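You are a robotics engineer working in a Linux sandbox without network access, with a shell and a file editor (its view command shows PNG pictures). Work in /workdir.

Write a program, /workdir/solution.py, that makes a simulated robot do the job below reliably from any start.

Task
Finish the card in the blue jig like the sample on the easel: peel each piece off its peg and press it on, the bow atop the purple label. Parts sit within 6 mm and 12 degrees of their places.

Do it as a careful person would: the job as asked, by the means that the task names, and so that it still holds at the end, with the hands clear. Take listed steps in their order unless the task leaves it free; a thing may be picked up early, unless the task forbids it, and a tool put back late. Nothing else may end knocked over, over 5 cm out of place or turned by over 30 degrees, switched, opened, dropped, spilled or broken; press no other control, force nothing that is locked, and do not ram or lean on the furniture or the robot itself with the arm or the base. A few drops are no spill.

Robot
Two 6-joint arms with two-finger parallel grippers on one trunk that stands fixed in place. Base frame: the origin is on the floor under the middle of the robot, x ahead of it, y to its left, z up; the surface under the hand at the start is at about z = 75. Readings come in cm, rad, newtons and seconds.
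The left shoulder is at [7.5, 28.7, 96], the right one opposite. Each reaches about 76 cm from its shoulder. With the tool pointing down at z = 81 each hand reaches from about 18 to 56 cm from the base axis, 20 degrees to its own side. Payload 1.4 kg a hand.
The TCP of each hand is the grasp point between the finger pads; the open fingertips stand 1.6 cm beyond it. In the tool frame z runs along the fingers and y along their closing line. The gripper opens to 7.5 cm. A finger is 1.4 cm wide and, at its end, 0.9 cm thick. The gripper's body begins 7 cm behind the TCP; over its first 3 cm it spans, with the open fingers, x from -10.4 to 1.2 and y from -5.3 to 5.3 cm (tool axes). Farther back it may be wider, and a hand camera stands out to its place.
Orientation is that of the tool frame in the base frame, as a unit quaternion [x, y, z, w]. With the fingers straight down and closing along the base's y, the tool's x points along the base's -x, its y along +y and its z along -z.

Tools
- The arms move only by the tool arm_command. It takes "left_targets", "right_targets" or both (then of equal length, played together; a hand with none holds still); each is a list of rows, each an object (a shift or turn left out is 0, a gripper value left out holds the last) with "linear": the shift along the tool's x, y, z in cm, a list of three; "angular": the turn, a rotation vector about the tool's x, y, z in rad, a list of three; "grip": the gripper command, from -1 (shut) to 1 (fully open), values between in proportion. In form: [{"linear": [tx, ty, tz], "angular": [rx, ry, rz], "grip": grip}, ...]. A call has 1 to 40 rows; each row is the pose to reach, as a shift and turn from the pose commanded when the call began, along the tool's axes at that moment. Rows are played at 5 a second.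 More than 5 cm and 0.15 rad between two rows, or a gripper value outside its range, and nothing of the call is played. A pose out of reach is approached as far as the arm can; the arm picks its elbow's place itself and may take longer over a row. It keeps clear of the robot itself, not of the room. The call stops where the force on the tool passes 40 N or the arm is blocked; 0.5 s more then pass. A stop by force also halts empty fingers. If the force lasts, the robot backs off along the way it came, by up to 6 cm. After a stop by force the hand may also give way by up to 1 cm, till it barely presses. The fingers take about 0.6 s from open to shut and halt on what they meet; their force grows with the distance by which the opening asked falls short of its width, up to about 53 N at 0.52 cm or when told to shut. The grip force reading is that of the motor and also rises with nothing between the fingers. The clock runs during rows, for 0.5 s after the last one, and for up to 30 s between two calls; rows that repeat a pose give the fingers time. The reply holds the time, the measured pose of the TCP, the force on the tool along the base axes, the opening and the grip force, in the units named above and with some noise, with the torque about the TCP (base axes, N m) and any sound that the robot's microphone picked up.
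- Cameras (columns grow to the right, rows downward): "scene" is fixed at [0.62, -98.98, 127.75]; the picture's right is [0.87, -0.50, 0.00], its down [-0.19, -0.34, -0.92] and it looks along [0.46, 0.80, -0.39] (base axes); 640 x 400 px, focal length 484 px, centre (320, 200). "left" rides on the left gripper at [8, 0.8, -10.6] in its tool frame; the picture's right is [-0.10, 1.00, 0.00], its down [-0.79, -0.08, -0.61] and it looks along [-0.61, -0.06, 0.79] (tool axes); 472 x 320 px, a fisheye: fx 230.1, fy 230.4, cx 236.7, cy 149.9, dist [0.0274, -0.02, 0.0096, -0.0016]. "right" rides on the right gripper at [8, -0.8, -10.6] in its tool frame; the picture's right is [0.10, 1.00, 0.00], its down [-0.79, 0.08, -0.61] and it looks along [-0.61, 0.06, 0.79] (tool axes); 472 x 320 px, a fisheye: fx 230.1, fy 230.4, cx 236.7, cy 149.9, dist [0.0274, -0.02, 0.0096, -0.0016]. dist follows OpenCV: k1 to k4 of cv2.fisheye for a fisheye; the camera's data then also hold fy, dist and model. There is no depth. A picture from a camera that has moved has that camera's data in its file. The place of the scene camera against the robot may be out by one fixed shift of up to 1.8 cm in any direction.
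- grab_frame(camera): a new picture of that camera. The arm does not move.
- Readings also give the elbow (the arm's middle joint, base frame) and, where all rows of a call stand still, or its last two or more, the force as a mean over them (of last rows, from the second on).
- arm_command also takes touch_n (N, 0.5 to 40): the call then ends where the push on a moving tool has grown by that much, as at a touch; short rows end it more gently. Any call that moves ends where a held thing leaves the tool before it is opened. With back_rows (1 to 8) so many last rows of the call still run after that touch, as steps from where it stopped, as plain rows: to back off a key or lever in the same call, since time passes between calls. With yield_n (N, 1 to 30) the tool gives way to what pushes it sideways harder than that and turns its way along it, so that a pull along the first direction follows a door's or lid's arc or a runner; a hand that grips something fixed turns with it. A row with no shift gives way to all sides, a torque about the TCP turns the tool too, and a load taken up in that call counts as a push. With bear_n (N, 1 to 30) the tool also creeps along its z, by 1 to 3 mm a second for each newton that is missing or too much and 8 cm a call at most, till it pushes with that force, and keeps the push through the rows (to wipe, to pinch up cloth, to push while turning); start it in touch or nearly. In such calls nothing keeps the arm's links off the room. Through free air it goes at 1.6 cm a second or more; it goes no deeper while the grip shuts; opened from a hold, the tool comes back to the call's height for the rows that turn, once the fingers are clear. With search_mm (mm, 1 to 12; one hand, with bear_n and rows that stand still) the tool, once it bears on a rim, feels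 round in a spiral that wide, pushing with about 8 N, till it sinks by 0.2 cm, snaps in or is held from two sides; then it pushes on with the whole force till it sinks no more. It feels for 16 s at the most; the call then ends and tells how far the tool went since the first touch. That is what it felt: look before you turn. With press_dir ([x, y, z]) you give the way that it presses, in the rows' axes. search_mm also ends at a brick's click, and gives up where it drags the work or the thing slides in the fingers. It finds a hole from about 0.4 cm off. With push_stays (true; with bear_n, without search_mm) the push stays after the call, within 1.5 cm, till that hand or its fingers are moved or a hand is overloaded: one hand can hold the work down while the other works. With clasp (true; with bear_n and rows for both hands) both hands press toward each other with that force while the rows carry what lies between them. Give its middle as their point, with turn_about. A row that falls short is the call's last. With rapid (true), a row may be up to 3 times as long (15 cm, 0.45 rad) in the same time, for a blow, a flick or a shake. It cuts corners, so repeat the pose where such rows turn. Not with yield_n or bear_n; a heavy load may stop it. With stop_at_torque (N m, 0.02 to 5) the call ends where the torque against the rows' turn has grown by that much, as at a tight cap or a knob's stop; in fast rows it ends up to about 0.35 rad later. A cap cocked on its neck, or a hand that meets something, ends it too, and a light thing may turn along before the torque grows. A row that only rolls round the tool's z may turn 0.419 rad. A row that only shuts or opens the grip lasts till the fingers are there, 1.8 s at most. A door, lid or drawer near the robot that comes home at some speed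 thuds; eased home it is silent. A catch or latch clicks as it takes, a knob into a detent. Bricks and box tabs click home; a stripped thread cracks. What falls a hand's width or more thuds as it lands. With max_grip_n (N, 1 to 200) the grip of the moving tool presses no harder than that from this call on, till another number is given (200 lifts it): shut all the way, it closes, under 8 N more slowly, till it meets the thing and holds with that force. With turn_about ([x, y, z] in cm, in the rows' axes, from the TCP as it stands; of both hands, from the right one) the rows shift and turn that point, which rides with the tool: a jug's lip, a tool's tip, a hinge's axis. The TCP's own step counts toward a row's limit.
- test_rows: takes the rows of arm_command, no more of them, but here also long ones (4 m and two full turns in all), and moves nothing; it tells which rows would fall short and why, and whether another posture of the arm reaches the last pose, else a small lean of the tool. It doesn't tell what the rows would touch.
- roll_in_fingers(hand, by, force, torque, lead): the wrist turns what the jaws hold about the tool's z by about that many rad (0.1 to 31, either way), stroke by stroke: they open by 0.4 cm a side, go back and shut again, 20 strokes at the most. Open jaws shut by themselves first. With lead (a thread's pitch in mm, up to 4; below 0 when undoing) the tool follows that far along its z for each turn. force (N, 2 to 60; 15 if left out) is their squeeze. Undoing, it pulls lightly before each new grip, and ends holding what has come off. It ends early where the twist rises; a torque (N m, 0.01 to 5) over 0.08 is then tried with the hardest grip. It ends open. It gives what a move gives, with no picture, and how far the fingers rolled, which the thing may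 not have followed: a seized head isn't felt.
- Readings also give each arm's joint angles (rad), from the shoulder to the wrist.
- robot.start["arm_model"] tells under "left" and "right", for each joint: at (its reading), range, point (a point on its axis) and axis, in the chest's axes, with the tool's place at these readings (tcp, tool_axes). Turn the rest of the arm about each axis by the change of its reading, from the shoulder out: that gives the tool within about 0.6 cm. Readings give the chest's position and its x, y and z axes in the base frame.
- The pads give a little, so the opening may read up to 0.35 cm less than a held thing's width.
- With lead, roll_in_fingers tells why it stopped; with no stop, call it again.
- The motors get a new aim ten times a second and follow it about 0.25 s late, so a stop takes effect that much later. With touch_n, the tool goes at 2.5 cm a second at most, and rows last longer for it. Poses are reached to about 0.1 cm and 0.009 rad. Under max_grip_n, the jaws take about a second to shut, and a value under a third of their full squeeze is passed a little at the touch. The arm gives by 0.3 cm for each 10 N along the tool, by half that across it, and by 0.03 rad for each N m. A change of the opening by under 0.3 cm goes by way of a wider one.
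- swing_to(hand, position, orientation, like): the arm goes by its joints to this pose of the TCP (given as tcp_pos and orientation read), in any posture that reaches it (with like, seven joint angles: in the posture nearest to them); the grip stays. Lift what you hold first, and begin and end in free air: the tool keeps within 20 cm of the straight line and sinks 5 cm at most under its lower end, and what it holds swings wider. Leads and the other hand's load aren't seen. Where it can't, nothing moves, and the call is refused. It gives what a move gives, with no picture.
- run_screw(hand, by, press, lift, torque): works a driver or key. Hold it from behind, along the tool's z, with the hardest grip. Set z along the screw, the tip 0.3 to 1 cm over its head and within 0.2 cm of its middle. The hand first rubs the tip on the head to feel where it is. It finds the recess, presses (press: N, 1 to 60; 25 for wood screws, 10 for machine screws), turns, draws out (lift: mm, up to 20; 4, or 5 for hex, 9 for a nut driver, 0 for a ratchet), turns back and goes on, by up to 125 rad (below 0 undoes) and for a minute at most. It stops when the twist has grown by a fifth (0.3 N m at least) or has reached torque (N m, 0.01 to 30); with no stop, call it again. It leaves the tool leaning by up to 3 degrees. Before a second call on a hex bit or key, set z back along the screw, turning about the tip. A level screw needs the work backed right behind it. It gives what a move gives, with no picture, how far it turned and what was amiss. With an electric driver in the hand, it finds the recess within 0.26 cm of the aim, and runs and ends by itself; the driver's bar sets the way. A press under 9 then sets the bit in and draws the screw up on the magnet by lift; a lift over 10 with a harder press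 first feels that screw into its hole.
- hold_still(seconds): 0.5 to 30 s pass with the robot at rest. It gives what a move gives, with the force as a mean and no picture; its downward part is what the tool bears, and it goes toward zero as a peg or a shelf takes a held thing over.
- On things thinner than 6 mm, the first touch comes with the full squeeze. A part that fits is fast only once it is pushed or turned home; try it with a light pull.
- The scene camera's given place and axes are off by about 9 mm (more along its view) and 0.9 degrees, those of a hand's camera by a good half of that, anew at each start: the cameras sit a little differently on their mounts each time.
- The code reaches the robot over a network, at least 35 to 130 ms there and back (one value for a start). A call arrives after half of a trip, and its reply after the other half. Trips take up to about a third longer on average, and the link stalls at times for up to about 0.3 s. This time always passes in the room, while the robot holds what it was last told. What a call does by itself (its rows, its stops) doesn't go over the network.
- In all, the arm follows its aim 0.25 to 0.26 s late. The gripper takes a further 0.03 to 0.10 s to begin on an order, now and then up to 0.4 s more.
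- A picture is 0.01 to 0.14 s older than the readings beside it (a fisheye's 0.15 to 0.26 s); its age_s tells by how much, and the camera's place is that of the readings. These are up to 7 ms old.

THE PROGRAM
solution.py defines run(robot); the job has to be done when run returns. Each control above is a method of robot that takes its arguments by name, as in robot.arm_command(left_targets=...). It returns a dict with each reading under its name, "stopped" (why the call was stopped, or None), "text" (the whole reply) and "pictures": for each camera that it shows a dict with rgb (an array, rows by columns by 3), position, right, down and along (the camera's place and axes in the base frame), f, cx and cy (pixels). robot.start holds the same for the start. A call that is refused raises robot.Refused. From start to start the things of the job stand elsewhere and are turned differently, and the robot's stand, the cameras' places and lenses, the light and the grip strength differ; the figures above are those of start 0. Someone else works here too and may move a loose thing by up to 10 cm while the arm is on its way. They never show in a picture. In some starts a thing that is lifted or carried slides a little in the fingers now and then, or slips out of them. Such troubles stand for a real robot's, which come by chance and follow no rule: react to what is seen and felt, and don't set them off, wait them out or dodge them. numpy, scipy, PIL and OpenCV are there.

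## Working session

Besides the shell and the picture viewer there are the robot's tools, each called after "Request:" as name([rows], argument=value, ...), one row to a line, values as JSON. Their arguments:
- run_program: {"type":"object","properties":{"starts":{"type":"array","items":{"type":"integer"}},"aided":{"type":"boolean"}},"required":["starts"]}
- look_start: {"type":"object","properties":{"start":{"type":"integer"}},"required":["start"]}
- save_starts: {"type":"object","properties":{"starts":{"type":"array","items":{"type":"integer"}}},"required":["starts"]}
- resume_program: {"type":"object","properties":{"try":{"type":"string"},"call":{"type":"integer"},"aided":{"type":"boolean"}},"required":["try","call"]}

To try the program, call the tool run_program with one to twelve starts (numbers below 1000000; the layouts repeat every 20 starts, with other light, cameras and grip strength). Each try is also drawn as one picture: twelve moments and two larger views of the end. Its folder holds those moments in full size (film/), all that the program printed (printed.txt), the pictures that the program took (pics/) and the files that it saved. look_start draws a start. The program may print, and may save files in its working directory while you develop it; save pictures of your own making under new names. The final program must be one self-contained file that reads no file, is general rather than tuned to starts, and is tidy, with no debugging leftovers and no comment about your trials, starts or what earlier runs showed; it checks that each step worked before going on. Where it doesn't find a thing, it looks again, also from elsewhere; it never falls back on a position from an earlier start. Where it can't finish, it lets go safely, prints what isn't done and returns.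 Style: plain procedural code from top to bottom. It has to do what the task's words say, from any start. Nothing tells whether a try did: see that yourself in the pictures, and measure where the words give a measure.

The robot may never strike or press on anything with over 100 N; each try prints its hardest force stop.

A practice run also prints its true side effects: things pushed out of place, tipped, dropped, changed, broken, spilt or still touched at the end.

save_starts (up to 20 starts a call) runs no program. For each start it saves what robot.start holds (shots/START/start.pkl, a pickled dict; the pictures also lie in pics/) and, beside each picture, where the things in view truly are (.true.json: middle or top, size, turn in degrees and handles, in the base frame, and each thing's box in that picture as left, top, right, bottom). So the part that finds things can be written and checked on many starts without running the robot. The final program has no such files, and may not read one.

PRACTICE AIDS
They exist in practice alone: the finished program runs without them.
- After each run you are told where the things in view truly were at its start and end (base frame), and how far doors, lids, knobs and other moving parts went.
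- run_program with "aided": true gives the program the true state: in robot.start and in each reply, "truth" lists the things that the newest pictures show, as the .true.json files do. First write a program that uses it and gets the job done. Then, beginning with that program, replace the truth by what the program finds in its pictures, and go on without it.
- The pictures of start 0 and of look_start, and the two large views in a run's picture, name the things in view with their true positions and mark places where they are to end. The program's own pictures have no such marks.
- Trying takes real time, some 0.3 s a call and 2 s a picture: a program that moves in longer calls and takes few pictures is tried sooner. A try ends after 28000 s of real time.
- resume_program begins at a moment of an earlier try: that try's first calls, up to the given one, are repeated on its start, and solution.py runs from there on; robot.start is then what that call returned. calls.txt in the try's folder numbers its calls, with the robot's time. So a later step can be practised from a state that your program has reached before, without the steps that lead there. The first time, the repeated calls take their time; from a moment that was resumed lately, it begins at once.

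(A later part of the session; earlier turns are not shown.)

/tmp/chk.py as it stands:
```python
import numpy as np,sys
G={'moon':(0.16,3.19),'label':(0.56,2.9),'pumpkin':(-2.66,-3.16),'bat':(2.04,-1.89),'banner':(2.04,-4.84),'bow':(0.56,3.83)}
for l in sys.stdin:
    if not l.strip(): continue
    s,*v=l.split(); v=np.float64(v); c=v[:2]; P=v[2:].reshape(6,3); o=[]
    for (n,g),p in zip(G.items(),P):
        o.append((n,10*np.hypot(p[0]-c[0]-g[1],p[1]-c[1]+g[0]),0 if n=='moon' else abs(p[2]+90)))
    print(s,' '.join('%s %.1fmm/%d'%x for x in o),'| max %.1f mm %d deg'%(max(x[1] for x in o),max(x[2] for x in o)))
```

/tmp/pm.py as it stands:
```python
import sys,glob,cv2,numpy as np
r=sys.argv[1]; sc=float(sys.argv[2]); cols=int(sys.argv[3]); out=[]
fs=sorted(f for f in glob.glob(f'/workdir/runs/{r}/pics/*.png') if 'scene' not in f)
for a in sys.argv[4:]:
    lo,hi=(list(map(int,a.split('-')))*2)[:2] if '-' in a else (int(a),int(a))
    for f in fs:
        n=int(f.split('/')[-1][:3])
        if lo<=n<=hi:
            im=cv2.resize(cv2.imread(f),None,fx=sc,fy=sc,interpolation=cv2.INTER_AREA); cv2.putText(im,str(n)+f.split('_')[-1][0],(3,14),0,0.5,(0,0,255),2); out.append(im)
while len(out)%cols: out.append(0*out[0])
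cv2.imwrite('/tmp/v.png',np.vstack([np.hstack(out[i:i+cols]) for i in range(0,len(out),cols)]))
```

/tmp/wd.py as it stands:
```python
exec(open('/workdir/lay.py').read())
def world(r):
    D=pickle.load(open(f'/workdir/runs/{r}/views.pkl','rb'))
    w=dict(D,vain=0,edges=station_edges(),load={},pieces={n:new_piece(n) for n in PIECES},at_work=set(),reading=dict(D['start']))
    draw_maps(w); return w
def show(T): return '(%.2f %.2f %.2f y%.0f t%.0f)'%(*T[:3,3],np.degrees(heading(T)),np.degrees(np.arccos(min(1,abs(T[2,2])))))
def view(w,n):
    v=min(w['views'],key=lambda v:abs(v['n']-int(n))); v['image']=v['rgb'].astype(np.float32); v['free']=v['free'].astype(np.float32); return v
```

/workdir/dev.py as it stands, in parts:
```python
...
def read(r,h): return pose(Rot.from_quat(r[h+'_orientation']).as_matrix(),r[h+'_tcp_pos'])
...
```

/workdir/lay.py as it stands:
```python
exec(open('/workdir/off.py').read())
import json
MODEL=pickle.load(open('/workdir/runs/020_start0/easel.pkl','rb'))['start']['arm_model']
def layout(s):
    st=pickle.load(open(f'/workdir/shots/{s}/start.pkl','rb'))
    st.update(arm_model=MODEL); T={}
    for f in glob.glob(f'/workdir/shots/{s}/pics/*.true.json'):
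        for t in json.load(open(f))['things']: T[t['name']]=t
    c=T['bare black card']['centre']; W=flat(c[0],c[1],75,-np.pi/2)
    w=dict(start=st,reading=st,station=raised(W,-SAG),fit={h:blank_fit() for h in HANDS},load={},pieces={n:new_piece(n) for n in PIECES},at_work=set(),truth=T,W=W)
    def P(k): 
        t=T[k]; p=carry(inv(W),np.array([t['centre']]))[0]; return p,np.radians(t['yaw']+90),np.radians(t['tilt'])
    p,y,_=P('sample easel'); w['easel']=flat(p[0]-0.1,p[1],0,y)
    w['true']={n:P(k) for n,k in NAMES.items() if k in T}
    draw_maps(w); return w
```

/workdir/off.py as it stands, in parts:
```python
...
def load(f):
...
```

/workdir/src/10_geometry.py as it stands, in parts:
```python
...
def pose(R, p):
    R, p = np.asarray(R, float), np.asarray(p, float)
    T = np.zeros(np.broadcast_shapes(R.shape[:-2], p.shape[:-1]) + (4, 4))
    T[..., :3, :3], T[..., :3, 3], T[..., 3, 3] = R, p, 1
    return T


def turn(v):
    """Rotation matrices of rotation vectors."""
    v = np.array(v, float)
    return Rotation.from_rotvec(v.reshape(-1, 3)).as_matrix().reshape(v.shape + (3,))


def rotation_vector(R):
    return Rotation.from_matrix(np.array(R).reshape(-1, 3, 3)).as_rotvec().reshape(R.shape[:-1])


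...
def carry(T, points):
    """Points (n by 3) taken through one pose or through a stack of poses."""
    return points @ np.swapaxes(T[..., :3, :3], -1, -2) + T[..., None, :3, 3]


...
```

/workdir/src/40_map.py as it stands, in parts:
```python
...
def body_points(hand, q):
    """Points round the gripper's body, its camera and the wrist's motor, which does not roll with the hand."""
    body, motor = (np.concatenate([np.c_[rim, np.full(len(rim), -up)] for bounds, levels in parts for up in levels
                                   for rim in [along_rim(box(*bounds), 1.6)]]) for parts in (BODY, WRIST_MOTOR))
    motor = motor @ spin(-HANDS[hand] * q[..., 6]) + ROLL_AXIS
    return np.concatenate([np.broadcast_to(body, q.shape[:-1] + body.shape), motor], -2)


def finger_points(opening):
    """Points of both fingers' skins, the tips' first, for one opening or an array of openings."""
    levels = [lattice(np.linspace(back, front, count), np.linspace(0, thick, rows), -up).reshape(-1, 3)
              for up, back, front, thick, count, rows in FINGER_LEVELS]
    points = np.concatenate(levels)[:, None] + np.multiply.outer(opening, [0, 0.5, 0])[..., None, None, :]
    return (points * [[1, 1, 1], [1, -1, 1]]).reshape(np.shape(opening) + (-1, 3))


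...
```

Request:
run_program(starts=[400,401,402,403,404,405,406,407,408,409], aided=false)

```text
start 400: the program ran to its end; ended at 800 s after 388 calls; force stops 0; side effects: none; picture: runs/074_start400/film.png
truly, at the start (base frame, cm): moon sticker middle [34.2, -12.7, 75.8], turned -134.0 degrees; round label sticker middle [37.0, 6.2, 75.2], turned -177.0 degrees; pumpkin sticker middle [23.4, -18.6, 75.2], turned -50.0 degrees; bat sticker middle [25.8, -5.7, 75.8], turned 173.0 degrees; banner sticker middle [28.9, 10.4, 76.0], turned -11.0 degrees; ribbon bow middle [40.5, -3.1, 75.4], turned 134.0 degrees; glue stick cap middle [45.0, 14.5, 82.8], turned 90.0 degrees; bare black card middle [26.5, 16.0, 75.7], turned -90.0 degrees; glue stick middle [45.0, 14.5, 79.0], turned 90.0 degrees; punch lever middle [52.8, -3.5, 80.4], turned to -0.0 degrees (shut 0.0, open 17.0); sample easel middle [39.2, 34.0, 82.5], turned -76.0 degrees; circle punch middle [53.0, -3.5, 77.3], turned 90.0 degrees; purple card strip middle [57.0, 5.5, 75.0], turned 93.0 degrees; tablet middle [56.5, -32.4, 75.8], turned 90.0 degrees; burnisher middle [63.0, -17.1, 75.2], turned 90.0 degrees; button dish middle [65.5, -6.0, 76.2], turned 90.0 degrees
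truly, at the end (base frame, cm): moon sticker middle [29.8, 15.8, 76.0], turned 6.0 degrees; round label sticker middle [29.7, 15.5, 76.4], turned -89.0 degrees; pumpkin sticker middle [23.2, 18.5, 76.0], turned -90.0 degrees; bat sticker middle [24.5, 14.0, 76.0], turned -90.0 degrees; banner sticker middle [21.7, 13.7, 76.0], turned -89.0 degrees; ribbon bow middle [30.4, 15.3, 77.0], turned -89.0 degrees; sample easel middle [39.2, 34.0, 82.5], turned -76.0 degrees; glue stick cap middle [45.0, 14.5, 82.8], turned 90.0 degrees; bare black card middle [26.5, 16.0, 75.7], turned -90.0 degrees; glue stick middle [45.0, 14.5, 79.0], turned 90.0 degrees; tablet middle [56.5, -32.4, 75.8], turned 90.0 degrees; bare acrylic block middle [59.9, -52.1, 75.9], turned 130.0 degrees; press crank middle [71.0, 35.9, 88.2], turned to 0.0 degrees (shut 0.0, open 1440.0); punch lever middle [52.8, -3.5, 80.4], turned to -0.0 degrees (shut 0.0, open 17.0); embossing press middle [71.0, 26.0, 83.4], turned 90.0 degrees; steel roller middle [71.0, 26.0, 80.5], turned to 0.0 degrees (shut -10.0, open 1100.0)
truly, parts that move: punch lever turns from 0 (shut) to 17 (open) degrees: -0 at the start, -0 to -0 on the way, -0 at the end; press crank turns from 0 (shut) to 1440 (open) degrees: 0 at the start, 0 to 0 on the way, 0 at the end; steel roller turns from -10 (shut) to 1100 (open) degrees: 0 at the start, 0 to 0 on the way, 0 at the end; tablet power key slides from 0 (shut) to 2 (open) mm: -0 at the start, -0 to -0 on the way, -0 at the end
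All six pieces are pressed on in their places.

start 401: the program ran to its end; ended at 920 s after 475 calls; force stops 0; side effects: none; picture: runs/074_start401/film.png
truly, at the start (base frame, cm): moon sticker middle [24.1, 7.1, 75.9], turned 30.0 degrees; round label sticker middle [21.0, -0.7, 75.2], turned -123.0 degrees; pumpkin sticker middle [33.6, -19.8, 75.2], turned 93.0 degrees; bat sticker middle [22.1, -8.0, 75.6], turned 9.0 degrees; banner sticker middle [44.7, -1.6, 75.2], turned 118.0 degrees; ribbon bow middle [24.7, -18.1, 75.4], turned 125.0 degrees; bare black card middle [31.5, 16.0, 75.7], turned -90.0 degrees; glue stick cap middle [50.0, 14.5, 82.8], turned 90.0 degrees; sample easel middle [33.3, 32.9, 82.5], turned -80.0 degrees; glue stick middle [50.0, 14.5, 79.0], turned 90.0 degrees; punch lever middle [57.8, -3.5, 80.4], turned to -0.0 degrees (shut 0.0, open 17.0); circle punch middle [58.0, -3.5, 77.3], turned 90.0 degrees; tablet middle [61.5, -32.4, 75.8], turned 90.0 degrees
truly, at the end (base frame, cm): moon sticker middle [34.7, 15.7, 76.0], turned 70.0 degrees; round label sticker middle [34.4, 15.5, 76.4], turned -90.0 degrees; pumpkin sticker middle [28.3, 18.7, 76.0], turned -90.0 degrees; bat sticker middle [29.6, 14.0, 76.0], turned -91.0 degrees; banner sticker middle [26.4, 13.9, 76.0], turned -90.0 degrees; ribbon bow middle [35.2, 15.4, 77.0], turned -90.0 degrees; sample easel middle [33.3, 32.9, 82.5], turned -80.0 degrees; bare black card middle [31.5, 16.0, 75.7], turned -90.0 degrees; glue stick cap middle [50.0, 14.5, 82.8], turned 90.0 degrees; glue stick middle [50.0, 14.5, 79.0], turned 90.0 degrees; tablet middle [61.5, -32.4, 75.8], turned 90.0 degrees; bare acrylic block middle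 [64.9, -52.1, 75.9], turned 130.0 degrees
truly, parts that move: punch lever turns from 0 (shut) to 17 (open) degrees: -0 at the start, -0 to -0 on the way, -0 at the end; press crank turns from 0 (shut) to 1440 (open) degrees: 0 at the start, 0 to 0 on the way, 0 at the end; tablet power key slides from 0 (shut) to 2 (open) mm: -0 at the start, -0 to -0 on the way, -0 at the end; steel roller turns from -10 (shut) to 1100 (open) degrees: 0 at the start, 0 to 0 on the way, 0 at the end
All six pieces are pressed on in their places.

start 402: the program ran to its end; ended at 930 s after 450 calls; force stops 0; side effects: none; picture: runs/074_start402/film.png
truly, at the start (base frame, cm): moon sticker middle [44.8, 19.1, 76.0], turned -88.0 degrees; round label sticker middle [27.9, -3.0, 75.7], turned -57.0 degrees; pumpkin sticker middle [37.4, -1.1, 75.8], turned 16.0 degrees; bat sticker middle [30.5, 16.1, 75.7], turned -144.0 degrees; banner sticker middle [28.0, -9.6, 75.2], turned -170.0 degrees; ribbon bow middle [29.7, 10.5, 76.0], turned 22.0 degrees; bare black card middle [36.5, 26.0, 75.7], turned -90.0 degrees; glue stick cap middle [55.0, 24.5, 82.8], turned 90.0 degrees; sample easel middle [42.4, 41.5, 82.5], turned -91.0 degrees; glue stick middle [55.0, 24.5, 79.0], turned 90.0 degrees; punch lever middle [62.8, 6.5, 80.4], turned to -0.0 degrees (shut 0.0, open 17.0); circle punch middle [63.0, 6.5, 77.3], turned 90.0 degrees; purple card strip middle [67.0, 15.5, 75.0], turned 93.0 degrees
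truly, at the end (base frame, cm): moon sticker middle [39.5, 25.8, 76.0], turned -7.0 degrees; round label sticker middle [39.3, 25.4, 76.4], turned -91.0 degrees; pumpkin sticker middle [33.3, 28.6, 76.0], turned -90.0 degrees; bat sticker middle [34.4, 24.0, 76.0], turned -92.0 degrees; banner sticker middle [31.7, 23.9, 76.0], turned -90.0 degrees; ribbon bow middle [40.3, 25.5, 77.0], turned -89.0 degrees; sample easel middle [42.4, 41.5, 82.5], turned -91.0 degrees; bare black card middle [36.4, 26.0, 75.7], turned -90.0 degrees; glue stick cap middle [55.0, 24.5, 82.8], turned 87.0 degrees; glue stick middle [55.0, 24.5, 79.0], turned 87.0 degrees; tablet middle [66.5, -22.4, 75.8], turned 90.0 degrees; bare acrylic block middle [69.9, -42.1, 75.9], turned 130.0 degrees
truly, parts that move: punch lever turns from 0 (shut) to 17 (open) degrees: -0 at the start, -0 to -0 on the way, -0 at the end; press crank turns from 0 (shut) to 1440 (open) degrees: 0 at the start, 0 to 0 on the way, 0 at the end; steel roller turns from -10 (shut) to 1100 (open) degrees: 0 at the start, 0 to 0 on the way, 0 at the end; tablet power key slides from 0 (shut) to 2 (open) mm: -0 at the start, -0 to -0 on the way, -0 at the end
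All six pieces are pressed on in their places.

start 403: the program ran to its end; ended at 904 s after 445 calls; force stops 0; side effects: none; picture: runs/074_start403/film.png
truly, at the start (base frame, cm): moon sticker middle [40.6, -5.9, 75.6], turned -56.0 degrees; round label sticker middle [24.4, 11.3, 76.0], turned 75.0 degrees; pumpkin sticker middle [24.1, -17.7, 75.6], turned -131.0 degrees; bat sticker middle [37.4, 8.5, 75.9], turned 73.0 degrees; banner sticker middle [30.9, -3.8, 75.8], turned 137.0 degrees; ribbon bow middle [28.6, 5.3, 76.0], turned -42.0 degrees; bare black card middle [31.5, 16.0, 75.7], turned -90.0 degrees; glue stick cap middle [50.0, 14.5, 82.8], turned 90.0 degrees; glue stick middle [50.0, 14.5, 79.0], turned 90.0 degrees; sample easel middle [30.8, 34.3, 82.5], turned -71.0 degrees; punch lever middle [57.8, -3.5, 80.4], turned to -0.0 degrees (shut 0.0, open 17.0); circle punch middle [58.0, -3.5, 77.3], turned 90.0 degrees; tablet middle [61.5, -32.4, 75.8], turned 90.0 degrees; purple card strip middle [62.0, 5.5, 75.0], turned 93.0 degrees; burnisher middle [68.0, -17.1, 75.2], turned 90.0 degrees
truly, at the end (base frame, cm): moon sticker middle [34.7, 15.8, 76.0], turned 66.0 degrees; round label sticker middle [34.5, 15.4, 76.4], turned -92.0 degrees; pumpkin sticker middle [28.3, 18.6, 76.0], turned -90.0 degrees; bat sticker middle [29.7, 14.0, 76.0], turned -87.0 degrees; banner sticker middle [26.5, 14.0, 76.0], turned -89.0 degrees; ribbon bow middle [35.4, 15.5, 77.0], turned -89.0 degrees; sample easel middle [30.8, 34.3, 82.5], turned -71.0 degrees; bare black card middle [31.5, 16.0, 75.7], turned -90.0 degrees; glue stick cap middle [50.0, 14.5, 82.8], turned 90.0 degrees; glue stick middle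 [50.0, 14.5, 79.0], turned 90.0 degrees; tablet middle [61.5, -32.4, 75.8], turned 90.0 degrees
truly, parts that move: punch lever turns from 0 (shut) to 17 (open) degrees: -0 at the start, -0 to -0 on the way, -0 at the end; press crank turns from 0 (shut) to 1440 (open) degrees: 0 at the start, 0 to 0 on the way, 0 at the end; tablet power key slides from 0 (shut) to 2 (open) mm: -0 at the start, -0 to -0 on the way, -0 at the end; steel roller turns from -10 (shut) to 1100 (open) degrees: 0 at the start, 0 to 0 on the way, 0 at the end
All six pieces are pressed on in their places.

start 404: the program ran to its end; ended at 815 s after 388 calls; force stops 0; side effects: none; picture: runs/074_start404/film.png
truly, at the start (base frame, cm): moon sticker middle [37.4, 6.5, 75.9], turned 126.0 degrees; round label sticker middle [23.3, -19.9, 75.2], turned -171.0 degrees; pumpkin sticker middle [40.9, -13.3, 75.6], turned 159.0 degrees; bat sticker middle [38.8, -0.7, 75.8], turned 179.0 degrees; banner sticker middle [22.5, 1.1, 75.5], turned -102.0 degrees; ribbon bow middle [25.7, -10.4, 76.0], turned 62.0 degrees; bare black card middle [31.5, 16.0, 75.7], turned -90.0 degrees; glue stick cap middle [50.0, 14.5, 82.8], turned 90.0 degrees; sample easel middle [32.4, 36.1, 82.5], turned -97.0 degrees; glue stick middle [50.0, 14.5, 79.0], turned 90.0 degrees; punch lever middle [57.8, -3.5, 80.4], turned to -0.0 degrees (shut 0.0, open 17.0); circle punch middle [58.0, -3.5, 77.3], turned 90.0 degrees; purple card strip middle [62.0, 5.5, 75.0], turned 93.0 degrees
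truly, at the end (base frame, cm): moon sticker middle [34.7, 15.8, 76.0], turned 166.0 degrees; round label sticker middle [34.1, 15.5, 76.4], turned -90.0 degrees; pumpkin sticker middle [28.2, 18.5, 76.0], turned -89.0 degrees; bat sticker middle [29.4, 14.0, 76.0], turned -90.0 degrees; banner sticker middle [26.5, 14.0, 76.0], turned -90.0 degrees; ribbon bow middle [35.4, 15.6, 77.0], turned -89.0 degrees; sample easel middle [32.4, 36.1, 82.5], turned -97.0 degrees; bare black card middle [31.4, 16.0, 75.7], turned -90.0 degrees; glue stick cap middle [50.0, 14.5, 82.8], turned 90.0 degrees; glue stick middle [50.0, 14.5, 79.0], turned 90.0 degrees; tablet middle [61.5, -32.4, 75.8], turned 90.0 degrees; bare acrylic block middle [64.9, -52.1, 75.9], turned 130.0 degrees
truly, parts that move: punch lever turns from 0 (shut) to 17 (open) degrees: -0 at the start, -0 to -0 on the way, -0 at the end; steel roller turns from -10 (shut) to 1100 (open) degrees: 0 at the start, 0 to 0 on the way, 0 at the end; press crank turns from 0 (shut) to 1440 (open) degrees: 0 at the start, 0 to 0 on the way, 0 at the end; tablet power key slides from 0 (shut) to 2 (open) mm: -0 at the start, -0 to -0 on the way, -0 at the end
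All six pieces are pressed on in their places.

start 405: the program ran to its end; ended at 897 s after 433 calls; force stops 0; side effects: none; picture: runs/074_start405/film.png
truly, at the start (base frame, cm): moon sticker middle [52.3, -9.3, 75.5], turned 25.0 degrees; round label sticker middle [42.3, -13.5, 75.8], turned -176.0 degrees; pumpkin sticker middle [54.7, -23.3, 75.2], turned 123.0 degrees; bat sticker middle [32.0, -21.6, 75.5], turned -97.0 degrees; banner sticker middle [41.8, 1.5, 76.0], turned -34.0 degrees; ribbon bow middle [44.3, -26.2, 76.0], turned 74.0 degrees; bare black card middle [41.5, 6.0, 75.7], turned -90.0 degrees; sample easel middle [51.3, 23.9, 82.5], turned -124.0 degrees; glue stick cap middle [60.0, 4.5, 82.8], turned 90.0 degrees; punch lever middle [67.8, -13.5, 80.4], turned to -0.0 degrees (shut 0.0, open 17.0); circle punch middle [68.0, -13.5, 77.3], turned 90.0 degrees; glue stick middle [60.0, 4.5, 79.0], turned 90.0 degrees; purple card strip middle [72.0, -4.5, 75.0], turned 93.0 degrees
truly, at the end (base frame, cm): moon sticker middle [44.7, 5.7, 76.0], turned 65.0 degrees; round label sticker middle [44.4, 5.3, 76.4], turned -89.0 degrees; pumpkin sticker middle [38.3, 8.5, 76.0], turned -91.0 degrees; bat sticker middle [39.3, 4.0, 76.0], turned -89.0 degrees; banner sticker middle [36.5, 3.8, 76.0], turned -91.0 degrees; ribbon bow middle [44.9, 5.4, 77.0], turned -91.0 degrees; sample easel middle [51.3, 23.9, 82.5], turned -124.0 degrees; bare black card middle [41.5, 6.0, 75.7], turned -90.0 degrees; tablet power key middle [68.0, -28.7, 75.8], slid to -0.0 (shut 0.0, open 0.2)
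truly, parts that move: punch lever turns from 0 (shut) to 17 (open) degrees: -0 at the start, -0 to -0 on the way, -0 at the end; press crank turns from 0 (shut) to 1440 (open) degrees: 0 at the start, 0 to 0 on the way, 0 at the end; steel roller turns from -10 (shut) to 1100 (open) degrees: 0 at the start, 0 to 0 on the way, 0 at the end; tablet power key slides from 0 (shut) to 2 (open) mm: -0 at the start, -0 to -0 on the way, -0 at the end
All six pieces are pressed on in their places.

start 406: the program ran to its end; ended at 854 s after 420 calls; force stops 0; side effects: none; picture: runs/074_start406/film.png
truly, at the start (base frame, cm): moon sticker middle [45.1, -6.4, 75.2], turned 82.0 degrees; round label sticker middle [43.4, -25.0, 75.2], turned 114.0 degrees; pumpkin sticker middle [27.9, -28.1, 75.6], turned -13.0 degrees; bat sticker middle [21.6, -1.7, 75.7], turned -152.0 degrees; banner sticker middle [35.7, -5.9, 75.8], turned -171.0 degrees; ribbon bow middle [30.8, -15.9, 76.0], turned -66.0 degrees; bare black card middle [31.5, 6.0, 75.7], turned -90.0 degrees; glue stick cap middle [50.0, 4.5, 82.8], turned 90.0 degrees; sample easel middle [28.6, 25.0, 82.5], turned -93.0 degrees; glue stick middle [50.0, 4.5, 79.0], turned 90.0 degrees; punch lever middle [57.8, -13.5, 80.4], turned to -0.0 degrees (shut 0.0, open 17.0); circle punch middle [58.0, -13.5, 77.3], turned 90.0 degrees; purple card strip middle [62.0, -4.5, 75.0], turned 93.0 degrees; tablet middle [61.5, -42.4, 75.8], turned 90.0 degrees; burnisher middle [68.0, -27.1, 75.2], turned 90.0 degrees; button dish middle [70.5, -16.0, 76.2], turned 90.0 degrees
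truly, at the end (base frame, cm): moon sticker middle [34.6, 5.8, 76.0], turned -18.0 degrees; round label sticker middle [34.3, 5.5, 76.4], turned -89.0 degrees; pumpkin sticker middle [28.4, 8.5, 76.0], turned -88.0 degrees; bat sticker middle [29.5, 3.9, 76.0], turned -90.0 degrees; banner sticker middle [26.7, 3.9, 76.0], turned -90.0 degrees; ribbon bow middle [35.3, 5.5, 77.0], turned -87.0 degrees; sample easel middle [28.6, 25.0, 82.5], turned -93.0 degrees; tablet middle [61.5, -42.4, 75.8], turned 90.0 degrees; bare black card middle [31.5, 6.0, 75.7], turned -90.0 degrees; punch lever middle [57.8, -13.5, 80.4], turned to -0.0 degrees (shut 0.0, open 17.0); circle punch middle [58.0, -13.5, 77.3], turned 90.0 degrees; glue stick cap middle [50.0, 4.5, 82.8], turned 90.0 degrees; glue stick middle [50.0, 4.5, 79.0], turned 90.0 degrees; burnisher middle [68.0, -27.1, 75.2], turned 90.0 degrees
truly, parts that move: punch lever turns from 0 (shut) to 17 (open) degrees: -0 at the start, -0 to -0 on the way, -0 at the end; press crank turns from 0 (shut) to 1440 (open) degrees: 0 at the start, 0 to 0 on the way, 0 at the end; tablet power key slides from 0 (shut) to 2 (open) mm: -0 at the start, -0 to -0 on the way, -0 at the end; steel roller turns from -10 (shut) to 1100 (open) degrees: 0 at the start, 0 to 0 on the way, 0 at the end
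All six pieces are pressed on in their places.

start 407: the program ran to its end; ended at 1221 s after 556 calls; force stops 0; side effects: none; picture: runs/074_start407/film.png
truly, at the start (base frame, cm): moon sticker middle [35.4, 13.8, 76.0], turned 125.0 degrees; round label sticker middle [41.7, -9.6, 75.2], turned 98.0 degrees; pumpkin sticker middle [41.4, -1.9, 75.6], turned 136.0 degrees; bat sticker middle [30.8, 4.3, 75.8], turned -152.0 degrees; banner sticker middle [24.2, 12.3, 75.5], turned 156.0 degrees; ribbon bow middle [21.9, 5.7, 75.4], turned 45.0 degrees; sample easel middle [32.1, 36.7, 82.5], turned -92.0 degrees; bare black card middle [31.5, 21.0, 75.7], turned -90.0 degrees; glue stick cap middle [50.0, 19.5, 82.8], turned 90.0 degrees; glue stick middle [50.0, 19.5, 79.0], turned 90.0 degrees; tablet middle [61.5, -27.4, 75.8], turned 90.0 degrees; bare acrylic block middle [64.9, -47.1, 75.9], turned 130.0 degrees; punch lever middle [57.8, 1.5, 80.4], turned to -0.0 degrees (shut 0.0, open 17.0); circle punch middle [58.0, 1.5, 77.3], turned 90.0 degrees; purple card strip middle [62.0, 10.5, 75.0], turned 93.0 degrees
truly, at the end (base frame, cm): moon sticker middle [34.8, 20.9, 76.0], turned -156.0 degrees; round label sticker middle [34.5, 20.5, 76.4], turned -90.0 degrees; pumpkin sticker middle [28.3, 23.7, 76.0], turned -86.0 degrees; bat sticker middle [29.4, 18.9, 76.0], turned -92.0 degrees; banner sticker middle [26.6, 18.9, 76.0], turned -90.0 degrees; ribbon bow middle [35.4, 20.4, 77.0], turned -88.0 degrees; sample easel middle [32.1, 36.7, 82.5], turned -92.0 degrees; bare black card middle [31.5, 21.0, 75.7], turned -90.0 degrees; glue stick cap middle [50.0, 19.5, 82.8], turned 90.0 degrees; glue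 stick middle [50.0, 19.5, 79.0], turned 90.0 degrees; tablet middle [61.5, -27.4, 75.8], turned 90.0 degrees; bare acrylic block middle [64.9, -47.1, 75.9], turned 130.0 degrees
truly, parts that move: punch lever turns from 0 (shut) to 17 (open) degrees: -0 at the start, -0 to -0 on the way, -0 at the end; press crank turns from 0 (shut) to 1440 (open) degrees: 0 at the start, 0 to 0 on the way, 0 at the end; steel roller turns from -10 (shut) to 1100 (open) degrees: 0 at the start, 0 to 0 on the way, 0 at the end; tablet power key slides from 0 (shut) to 2 (open) mm: -0 at the start, -0 to -0 on the way, -0 at the end
All six pieces are pressed on in their places.

start 408: the program ran to its end; ended at 1156 s after 548 calls; force stops 0; side effects: none; picture: runs/074_start408/film.png
truly, at the start (base frame, cm): moon sticker middle [44.1, -12.1, 75.7], turned 85.0 degrees; round label sticker middle [37.8, -0.7, 75.6], turned -111.0 degrees; pumpkin sticker middle [56.8, -11.7, 75.5], turned -89.0 degrees; bat sticker middle [48.9, 12.6, 75.9], turned -129.0 degrees; banner sticker middle [59.3, 3.4, 75.2], turned 63.0 degrees; ribbon bow middle [48.1, 6.2, 76.0], turned -36.0 degrees; bare black card middle [46.5, 21.0, 75.7], turned -90.0 degrees; sample easel middle [45.8, 40.1, 82.5], turned -92.0 degrees; glue stick cap middle [65.0, 19.5, 82.8], turned 90.0 degrees; glue stick middle [65.0, 19.5, 79.0], turned 90.0 degrees
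truly, at the end (base frame, cm): moon sticker middle [49.8, 20.9, 76.0], turned 170.0 degrees; round label sticker middle [49.5, 20.4, 76.4], turned -92.0 degrees; pumpkin sticker middle [43.2, 23.5, 76.0], turned -90.0 degrees; bat sticker middle [44.3, 18.9, 76.0], turned -89.0 degrees; banner sticker middle [41.5, 19.0, 76.0], turned -89.0 degrees; ribbon bow middle [50.3, 20.5, 77.0], turned -88.0 degrees; sample easel middle [45.8, 40.1, 82.5], turned -92.0 degrees; bare black card middle [46.4, 21.1, 75.7], turned -90.0 degrees; glue stick cap middle [65.0, 19.5, 82.8], turned 90.0 degrees; glue stick middle [65.0, 19.5, 79.0], turned 90.0 degrees
truly, parts that move: punch lever turns from 0 (shut) to 17 (open) degrees: -0 at the start, -0 to -0 on the way, -0 at the end; press crank turns from 0 (shut) to 1440 (open) degrees: 0 at the start, 0 to 0 on the way, 0 at the end; tablet power key slides from 0 (shut) to 2 (open) mm: -0 at the start, -0 to -0 on the way, -0 at the end; steel roller turns from -10 (shut) to 1100 (open) degrees: 0 at the start, 0 to 0 on the way, 0 at the end
All six pieces are pressed on in their places.

start 409: the program ran to its end; ended at 984 s after 461 calls; force stops 0; side effects: none; picture: runs/074_start409/film.png
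truly, at the start (base frame, cm): moon sticker middle [35.5, -3.3, 77.8], turned -90.0 degrees; round label sticker middle [42.2, -2.5, 75.2], turned -149.0 degrees; pumpkin sticker middle [43.5, -24.3, 75.2], turned -137.0 degrees; bat sticker middle [24.7, -20.6, 75.8], turned 133.0 degrees; banner sticker middle [24.2, -15.3, 75.8], turned -4.0 degrees; ribbon bow middle [42.7, -11.0, 75.4], turned 38.0 degrees; bare black card middle [31.5, 11.0, 75.7], turned -90.0 degrees; glue stick cap middle [50.0, 9.5, 82.8], turned 90.0 degrees; glue stick middle [50.0, 9.5, 79.0], turned 90.0 degrees; sample easel middle [42.6, 28.1, 82.5], turned -106.0 degrees; punch lever middle [57.8, -8.5, 80.4], turned to -0.0 degrees (shut 0.0, open 17.0); circle punch middle [58.0, -8.5, 77.3], turned 90.0 degrees; tablet middle [61.5, -37.4, 75.8], turned 90.0 degrees; burnisher middle [68.0, -22.1, 75.2], turned 90.0 degrees; purple card strip middle [62.0, 0.5, 75.0], turned 93.0 degrees
truly, at the end (base frame, cm): moon sticker middle [34.6, 10.8, 76.0], turned -90.0 degrees; round label sticker middle [34.2, 10.6, 76.4], turned -99.0 degrees; pumpkin sticker middle [28.3, 13.7, 76.0], turned -91.0 degrees; bat sticker middle [29.5, 9.2, 76.0], turned -90.0 degrees; banner sticker middle [26.5, 8.9, 76.0], turned -89.0 degrees; ribbon bow middle [35.2, 10.4, 77.0], turned -91.0 degrees; sample easel middle [42.6, 28.1, 82.5], turned -106.0 degrees; bare black card middle [31.5, 11.0, 75.7], turned -90.0 degrees; glue stick cap middle [50.0, 9.5, 82.8], turned 90.0 degrees; tablet middle [61.5, -37.4, 75.8], turned 90.0 degrees; tablet power key middle [58.0, -23.7, 75.8], slid to -0.0 (shut 0.0, open 0.2); glue stick middle [50.0, 9.5, 79.0], turned 90.0 degrees; punch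 lever middle [57.8, -8.5, 80.4], turned to -0.0 degrees (shut 0.0, open 17.0); bare acrylic block middle [64.9, -57.1, 75.9], turned 130.0 degrees; circle punch middle [58.0, -8.5, 77.3], turned 90.0 degrees
truly, parts that move: punch lever turns from 0 (shut) to 17 (open) degrees: -0 at the start, -0 to -0 on the way, -0 at the end; press crank turns from 0 (shut) to 1440 (open) degrees: 0 at the start, 0 to 0 on the way, 0 at the end; steel roller turns from -10 (shut) to 1100 (open) degrees: 0 at the start, 0 to 0 on the way, 0 at the end; tablet power key slides from 0 (shut) to 2 (open) mm: -0 at the start, -0 to -0 on the way, -0 at the end
All six pieces are pressed on in their places.
```

```bash
cd /workdir; python /tmp/chk.py <<'E' | sed 's/ .*|/ /'
400 26.5 16.0  29.8 15.8 0  29.7 15.5 -89  23.2 18.5 -90  24.5 14.0 -90  21.7 13.7 -89  30.4 15.3 -89
401 31.5 16.0  34.7 15.7 0  34.4 15.5 -90  28.3 18.7 -90  29.6 14.0 -91  26.4 13.9 -90  35.2 15.4 -90
402 36.4 26.0  39.5 25.8 0  39.3 25.4 -91  33.3 28.6 -90  34.4 24.0 -92  31.7 23.9 -90  40.3 25.5 -89
403 31.5 16.0  34.7 15.8 0  34.5 15.4 -92  28.3 18.6 -90  29.7 14.0 -87  26.5 14.0 -89  35.4 15.5 -89
404 31.4 16.0  34.7 15.8 0  34.1 15.5 -90  28.2 18.5 -89  29.4 14.0 -90  26.5 14.0 -90  35.4 15.6 -89
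405 41.5 6.0  44.7 5.7 0  44.4 5.3 -89  38.3 8.5 -91  39.3 4.0 -89  36.5 3.8 -91  44.9 5.4 -91
406 31.5 6.0  34.6 5.8 0  34.3 5.5 -89  28.4 8.5 -88  29.5 3.9 -90  26.7 3.9 -90  35.3 5.5 -87
407 31.5 21.0  34.8 20.9 0  34.5 20.5 -90  28.3 23.7 -86  29.4 18.9 -92  26.6 18.9 -90  35.4 20.4 -88
408 46.4 21.1  49.8 20.9 0  49.5 20.4 -92  43.2 23.5 -90  44.3 18.9 -89  41.5 19.0 -89  50.3 20.5 -88
409 31.5 11.0  34.6 10.8 0  34.2 10.6 -99  28.3 13.7 -91  29.5 9.2 -90  26.5 8.9 -89  35.2 10.4 -91
E
cat > /tmp/gl.py <<'E'
exec(open('/tmp/wd.py').read())
import json
# nearest approach of the hand (from the pictures' camera poses) to the glue stick
w=world('068_start206'); r=sys.argv[1]; glue=np.array([float(sys.argv[2]),float(sys.argv[3])]); out=[]
for f in sorted(glob.glob(f'runs/{r}/pics/*.json')):
    if 'scene' in f or 'true' in f: continue
    J=json.load(open(f)); hand=f.split('_')[-1][:-5]
    C=pose(turn(rotation_vector(np.array([J['right'],J['down'],J['along']]).T)),J['position']); T=C@inv(w['mount'][hand])
    P=carry(T,np.concatenate([body_points(hand,np.zeros(7)),finger_points(7.5)]))
    d=np.hypot(np.maximum(0,np.linalg.norm(P[:,:2]-glue,axis=1)-1.1),np.maximum(0,P[:,2]-83.7)); i=d.argmin()
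    out.append((round(d[i],1),f.split('/')[-1][:-5],carry(inv(T),P[i:i+1])[0].round(1),T[:3,3].round(1)))
for o in sorted(out,key=lambda o:o[0])[:8]: print(*o)
E
python /tmp/gl.py 074_start402 55 24.5; grep -c . runs/074_start402/calls.txt; grep -h MOVED runs/0[67]*/log.txt | head
```

```text
400  max 3.1 mm 1 deg
401  max 2.7 mm 1 deg
402  max 1.5 mm 2 deg
403  max 1.6 mm 3 deg
404  max 2.3 mm 1 deg
405  max 4.3 mm 1 deg
406  max 1.7 mm 3 deg
407  max 2.2 mm 4 deg
408  max 2.6 mm 2 deg
409  max 2.6 mm 9 deg
1.5 344_left [-10.4   0.8  -8.6] [57.5 14.6 79.6]
2.5 362_left [-7.2 -3.8 -4.7] [47.8 21.4 80.1]
3.1 313_left [-10.4   5.3  -8.6] [38.8 25.7 77.8]
3.4 268_left [-9.   3.8 -6.4] [43.3 25.3 80.8]
3.4 369_left [-5.1  3.7 -2.9] [46.3 22.9 81.5]
3.5 228_left [-5.1 -5.1 -2.9] [45.  20.7 81.4]
3.6 310_left [-9.   6.2 -6.4] [39.  25.7 79.1]
3.7 322_left [-7.2  5.8 -4.7] [41.6 23.7 81.6]
450
```

```bash
cd /workdir; python /tmp/pm.py 074_start402 0.66 4 322-369; sed -n 60,177p src/20_arm.py
```

```text
        Jt = np.swapaxes(J, -1, -2) * weight
        step = np.linalg.solve(Jt @ np.swapaxes(Jt, -1, -2) + np.eye(7), Jt @ error)[..., 0]
        q = q + np.clip(step, -0.6, 0.6)
        q[..., :6] = np.clip(q[..., :6], (low + JOINT_SPARE / 2)[:6], high[:6])
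        q[..., 6] = (q[..., 6] + np.pi) % (2 * np.pi) - np.pi
    room = np.minimum(q - low, high - q) - JOINT_SPARE
    return q, np.where(np.abs(error).max((-1, -2)) < 0.1, room[..., high > low].min(-1), -1.0)


def joints(w, hand):
    return np.array(w["reading"][hand + "_joint angles"])


def tips(w, hand):
    return true_tips(w, hand, joints(w, hand))[0]


def gap(w, hand):
    return w["reading"][hand + "_finger_gap"]


def bearing(w, hand):
    """The upward force on the tool."""
    return w["reading"][hand + "_contact_force"][2]


def command(w, hand, rows, **options):
    """Play the rows; gives the reason for a stop, or None."""
    try:
        w["reading"] = reply = w["robot"].arm_command(**{hand + "_targets": rows}, **options)
    except w["robot"].Refused as refusal:
        return f"refused: {refusal}"
    if "left the tool" in (reply["stopped"] or ""):
        w["load"].pop(hand, None)
    troubles = [trouble for trouble in ("out of reach", "leant on") if trouble in reply["text"]]
    return reply["stopped"] or ", ".join(troubles) or None


def rest(w, hand):
    """Wait until the arm stands still."""
    for _ in range(6):
        before = joints(w, hand)
        w["reading"] = w["robot"].hold_still(seconds=0.5)
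        if np.abs(joints(w, hand) - before).max() < 0.005:
            return


def follow(w, hand, path, step, **options):
    """Go through the poses in rows of at most step cm."""
    q = np.concatenate([[joints(w, hand)], joints_for(w, hand, path)[0]])
    short = difference(path, true_tips(w, hand, q[1:])[0])
    if short[:, 5].max() > 0.6 or np.abs(short * [10, 10, 10, 1, 1, 1]).max() > 3:
        return "out of reach"
    read, fine = read_tips(w, hand, q)[0] @ flat(0, 0, -TIP), []
    for last, T in zip(read, read[1:]):
        move = difference(T, last)
        count = int(max(np.linalg.norm(move[3:]) / step, np.linalg.norm(move[:3]) / 0.13)) + 1
        fine += [nudge(last, move * (i + 1) / count) for i in range(count)]
    origin = read[0]
    while fine:
        local = inv(origin) @ np.array(fine[:38])
        count = int(np.argmax(np.r_[np.abs(heading(local)) > 2.6, True]))
        rows = [{"linear": T[:3, 3].tolist(), "angular": rotation_vector(T[:3, :3]).tolist()} for T in local[:count]]
        origin, fine = fine[count - 1], fine[count:]
        stopped = command(w, hand, rows + rows[-1:], **options)
        if stopped:
            return stopped
    return None


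def glide(w, hand, goal, step=1.5, **options):
    return follow(w, hand, goal[None], step, **options)


def is_at(w, hand, goal, distance, angle):
    miss = difference(goal, tips(w, hand))
    return np.linalg.norm(miss[3:] * [1, 1, 0.6]) < distance and np.linalg.norm(miss[:3]) < angle


def settle(w, hand, goal):
    """Close in on a pose nearby, against the joints' friction. True when there."""
    for _ in range(4):
        if is_at(w, hand, goal, 0.12, 0.025) or glide(w, hand, goal, 0.8):
            break
    return is_at(w, hand, goal, 0.35, 0.06)


def travel(w, hand, goal):
    """Go to a pose by a way that the wrist can turn and that passes over everything. True when there."""
    loaded = holds(w, hand)
    for attempt in range(3):
        here, q = tips(w, hand), joints(w, hand)
        there = joints_for(w, hand, goal)[0]
        move = goal[:3, 3] - here[:3, 3]
        share = np.linspace(0, 1, int(max(np.linalg.norm(move) / 2.5, np.abs(there - q).max() / 0.1)) + 2)[:, None]
        path = true_tips(w, hand, q + share * (there - q))[0]
        straight = pose(path[:, :3, :3], here[:3, 3] + share * move)
        if attempt < 2 and joints_for(w, hand, straight)[1].min() > -0.15:
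            path = straight
        path[-1] = goal
        if len(path) > 2:
            path[:, 2, 3] += maximum_filter1d(np.maximum(0, 1.2 - headroom(w, path, hand)), 3)
            path = off_slab(w, hand, path, 0.7 + attempt)
            path[:, 2, 3] += maximum_filter1d(np.maximum(0, 1.2 - headroom(w, path, hand)), 3)
        stopped = follow(w, hand, np.concatenate([path, goal[None]]), 3.0 if loaded else 4.0)
        if not stopped and is_at(w, hand, goal, 1.0, 0.08):
            return True
        if loaded and not holds(w, hand):
            break
    return False


def holds(w, hand):
    return hand in w["load"] and gap(w, hand) > 0.6


def set_gap(w, hand, width, force=200):
    return command(w, hand, [{"grip": float(np.clip(2 * width / FULL_GAP - 1, -1, 1))}] * 2, max_grip_n=force)
```

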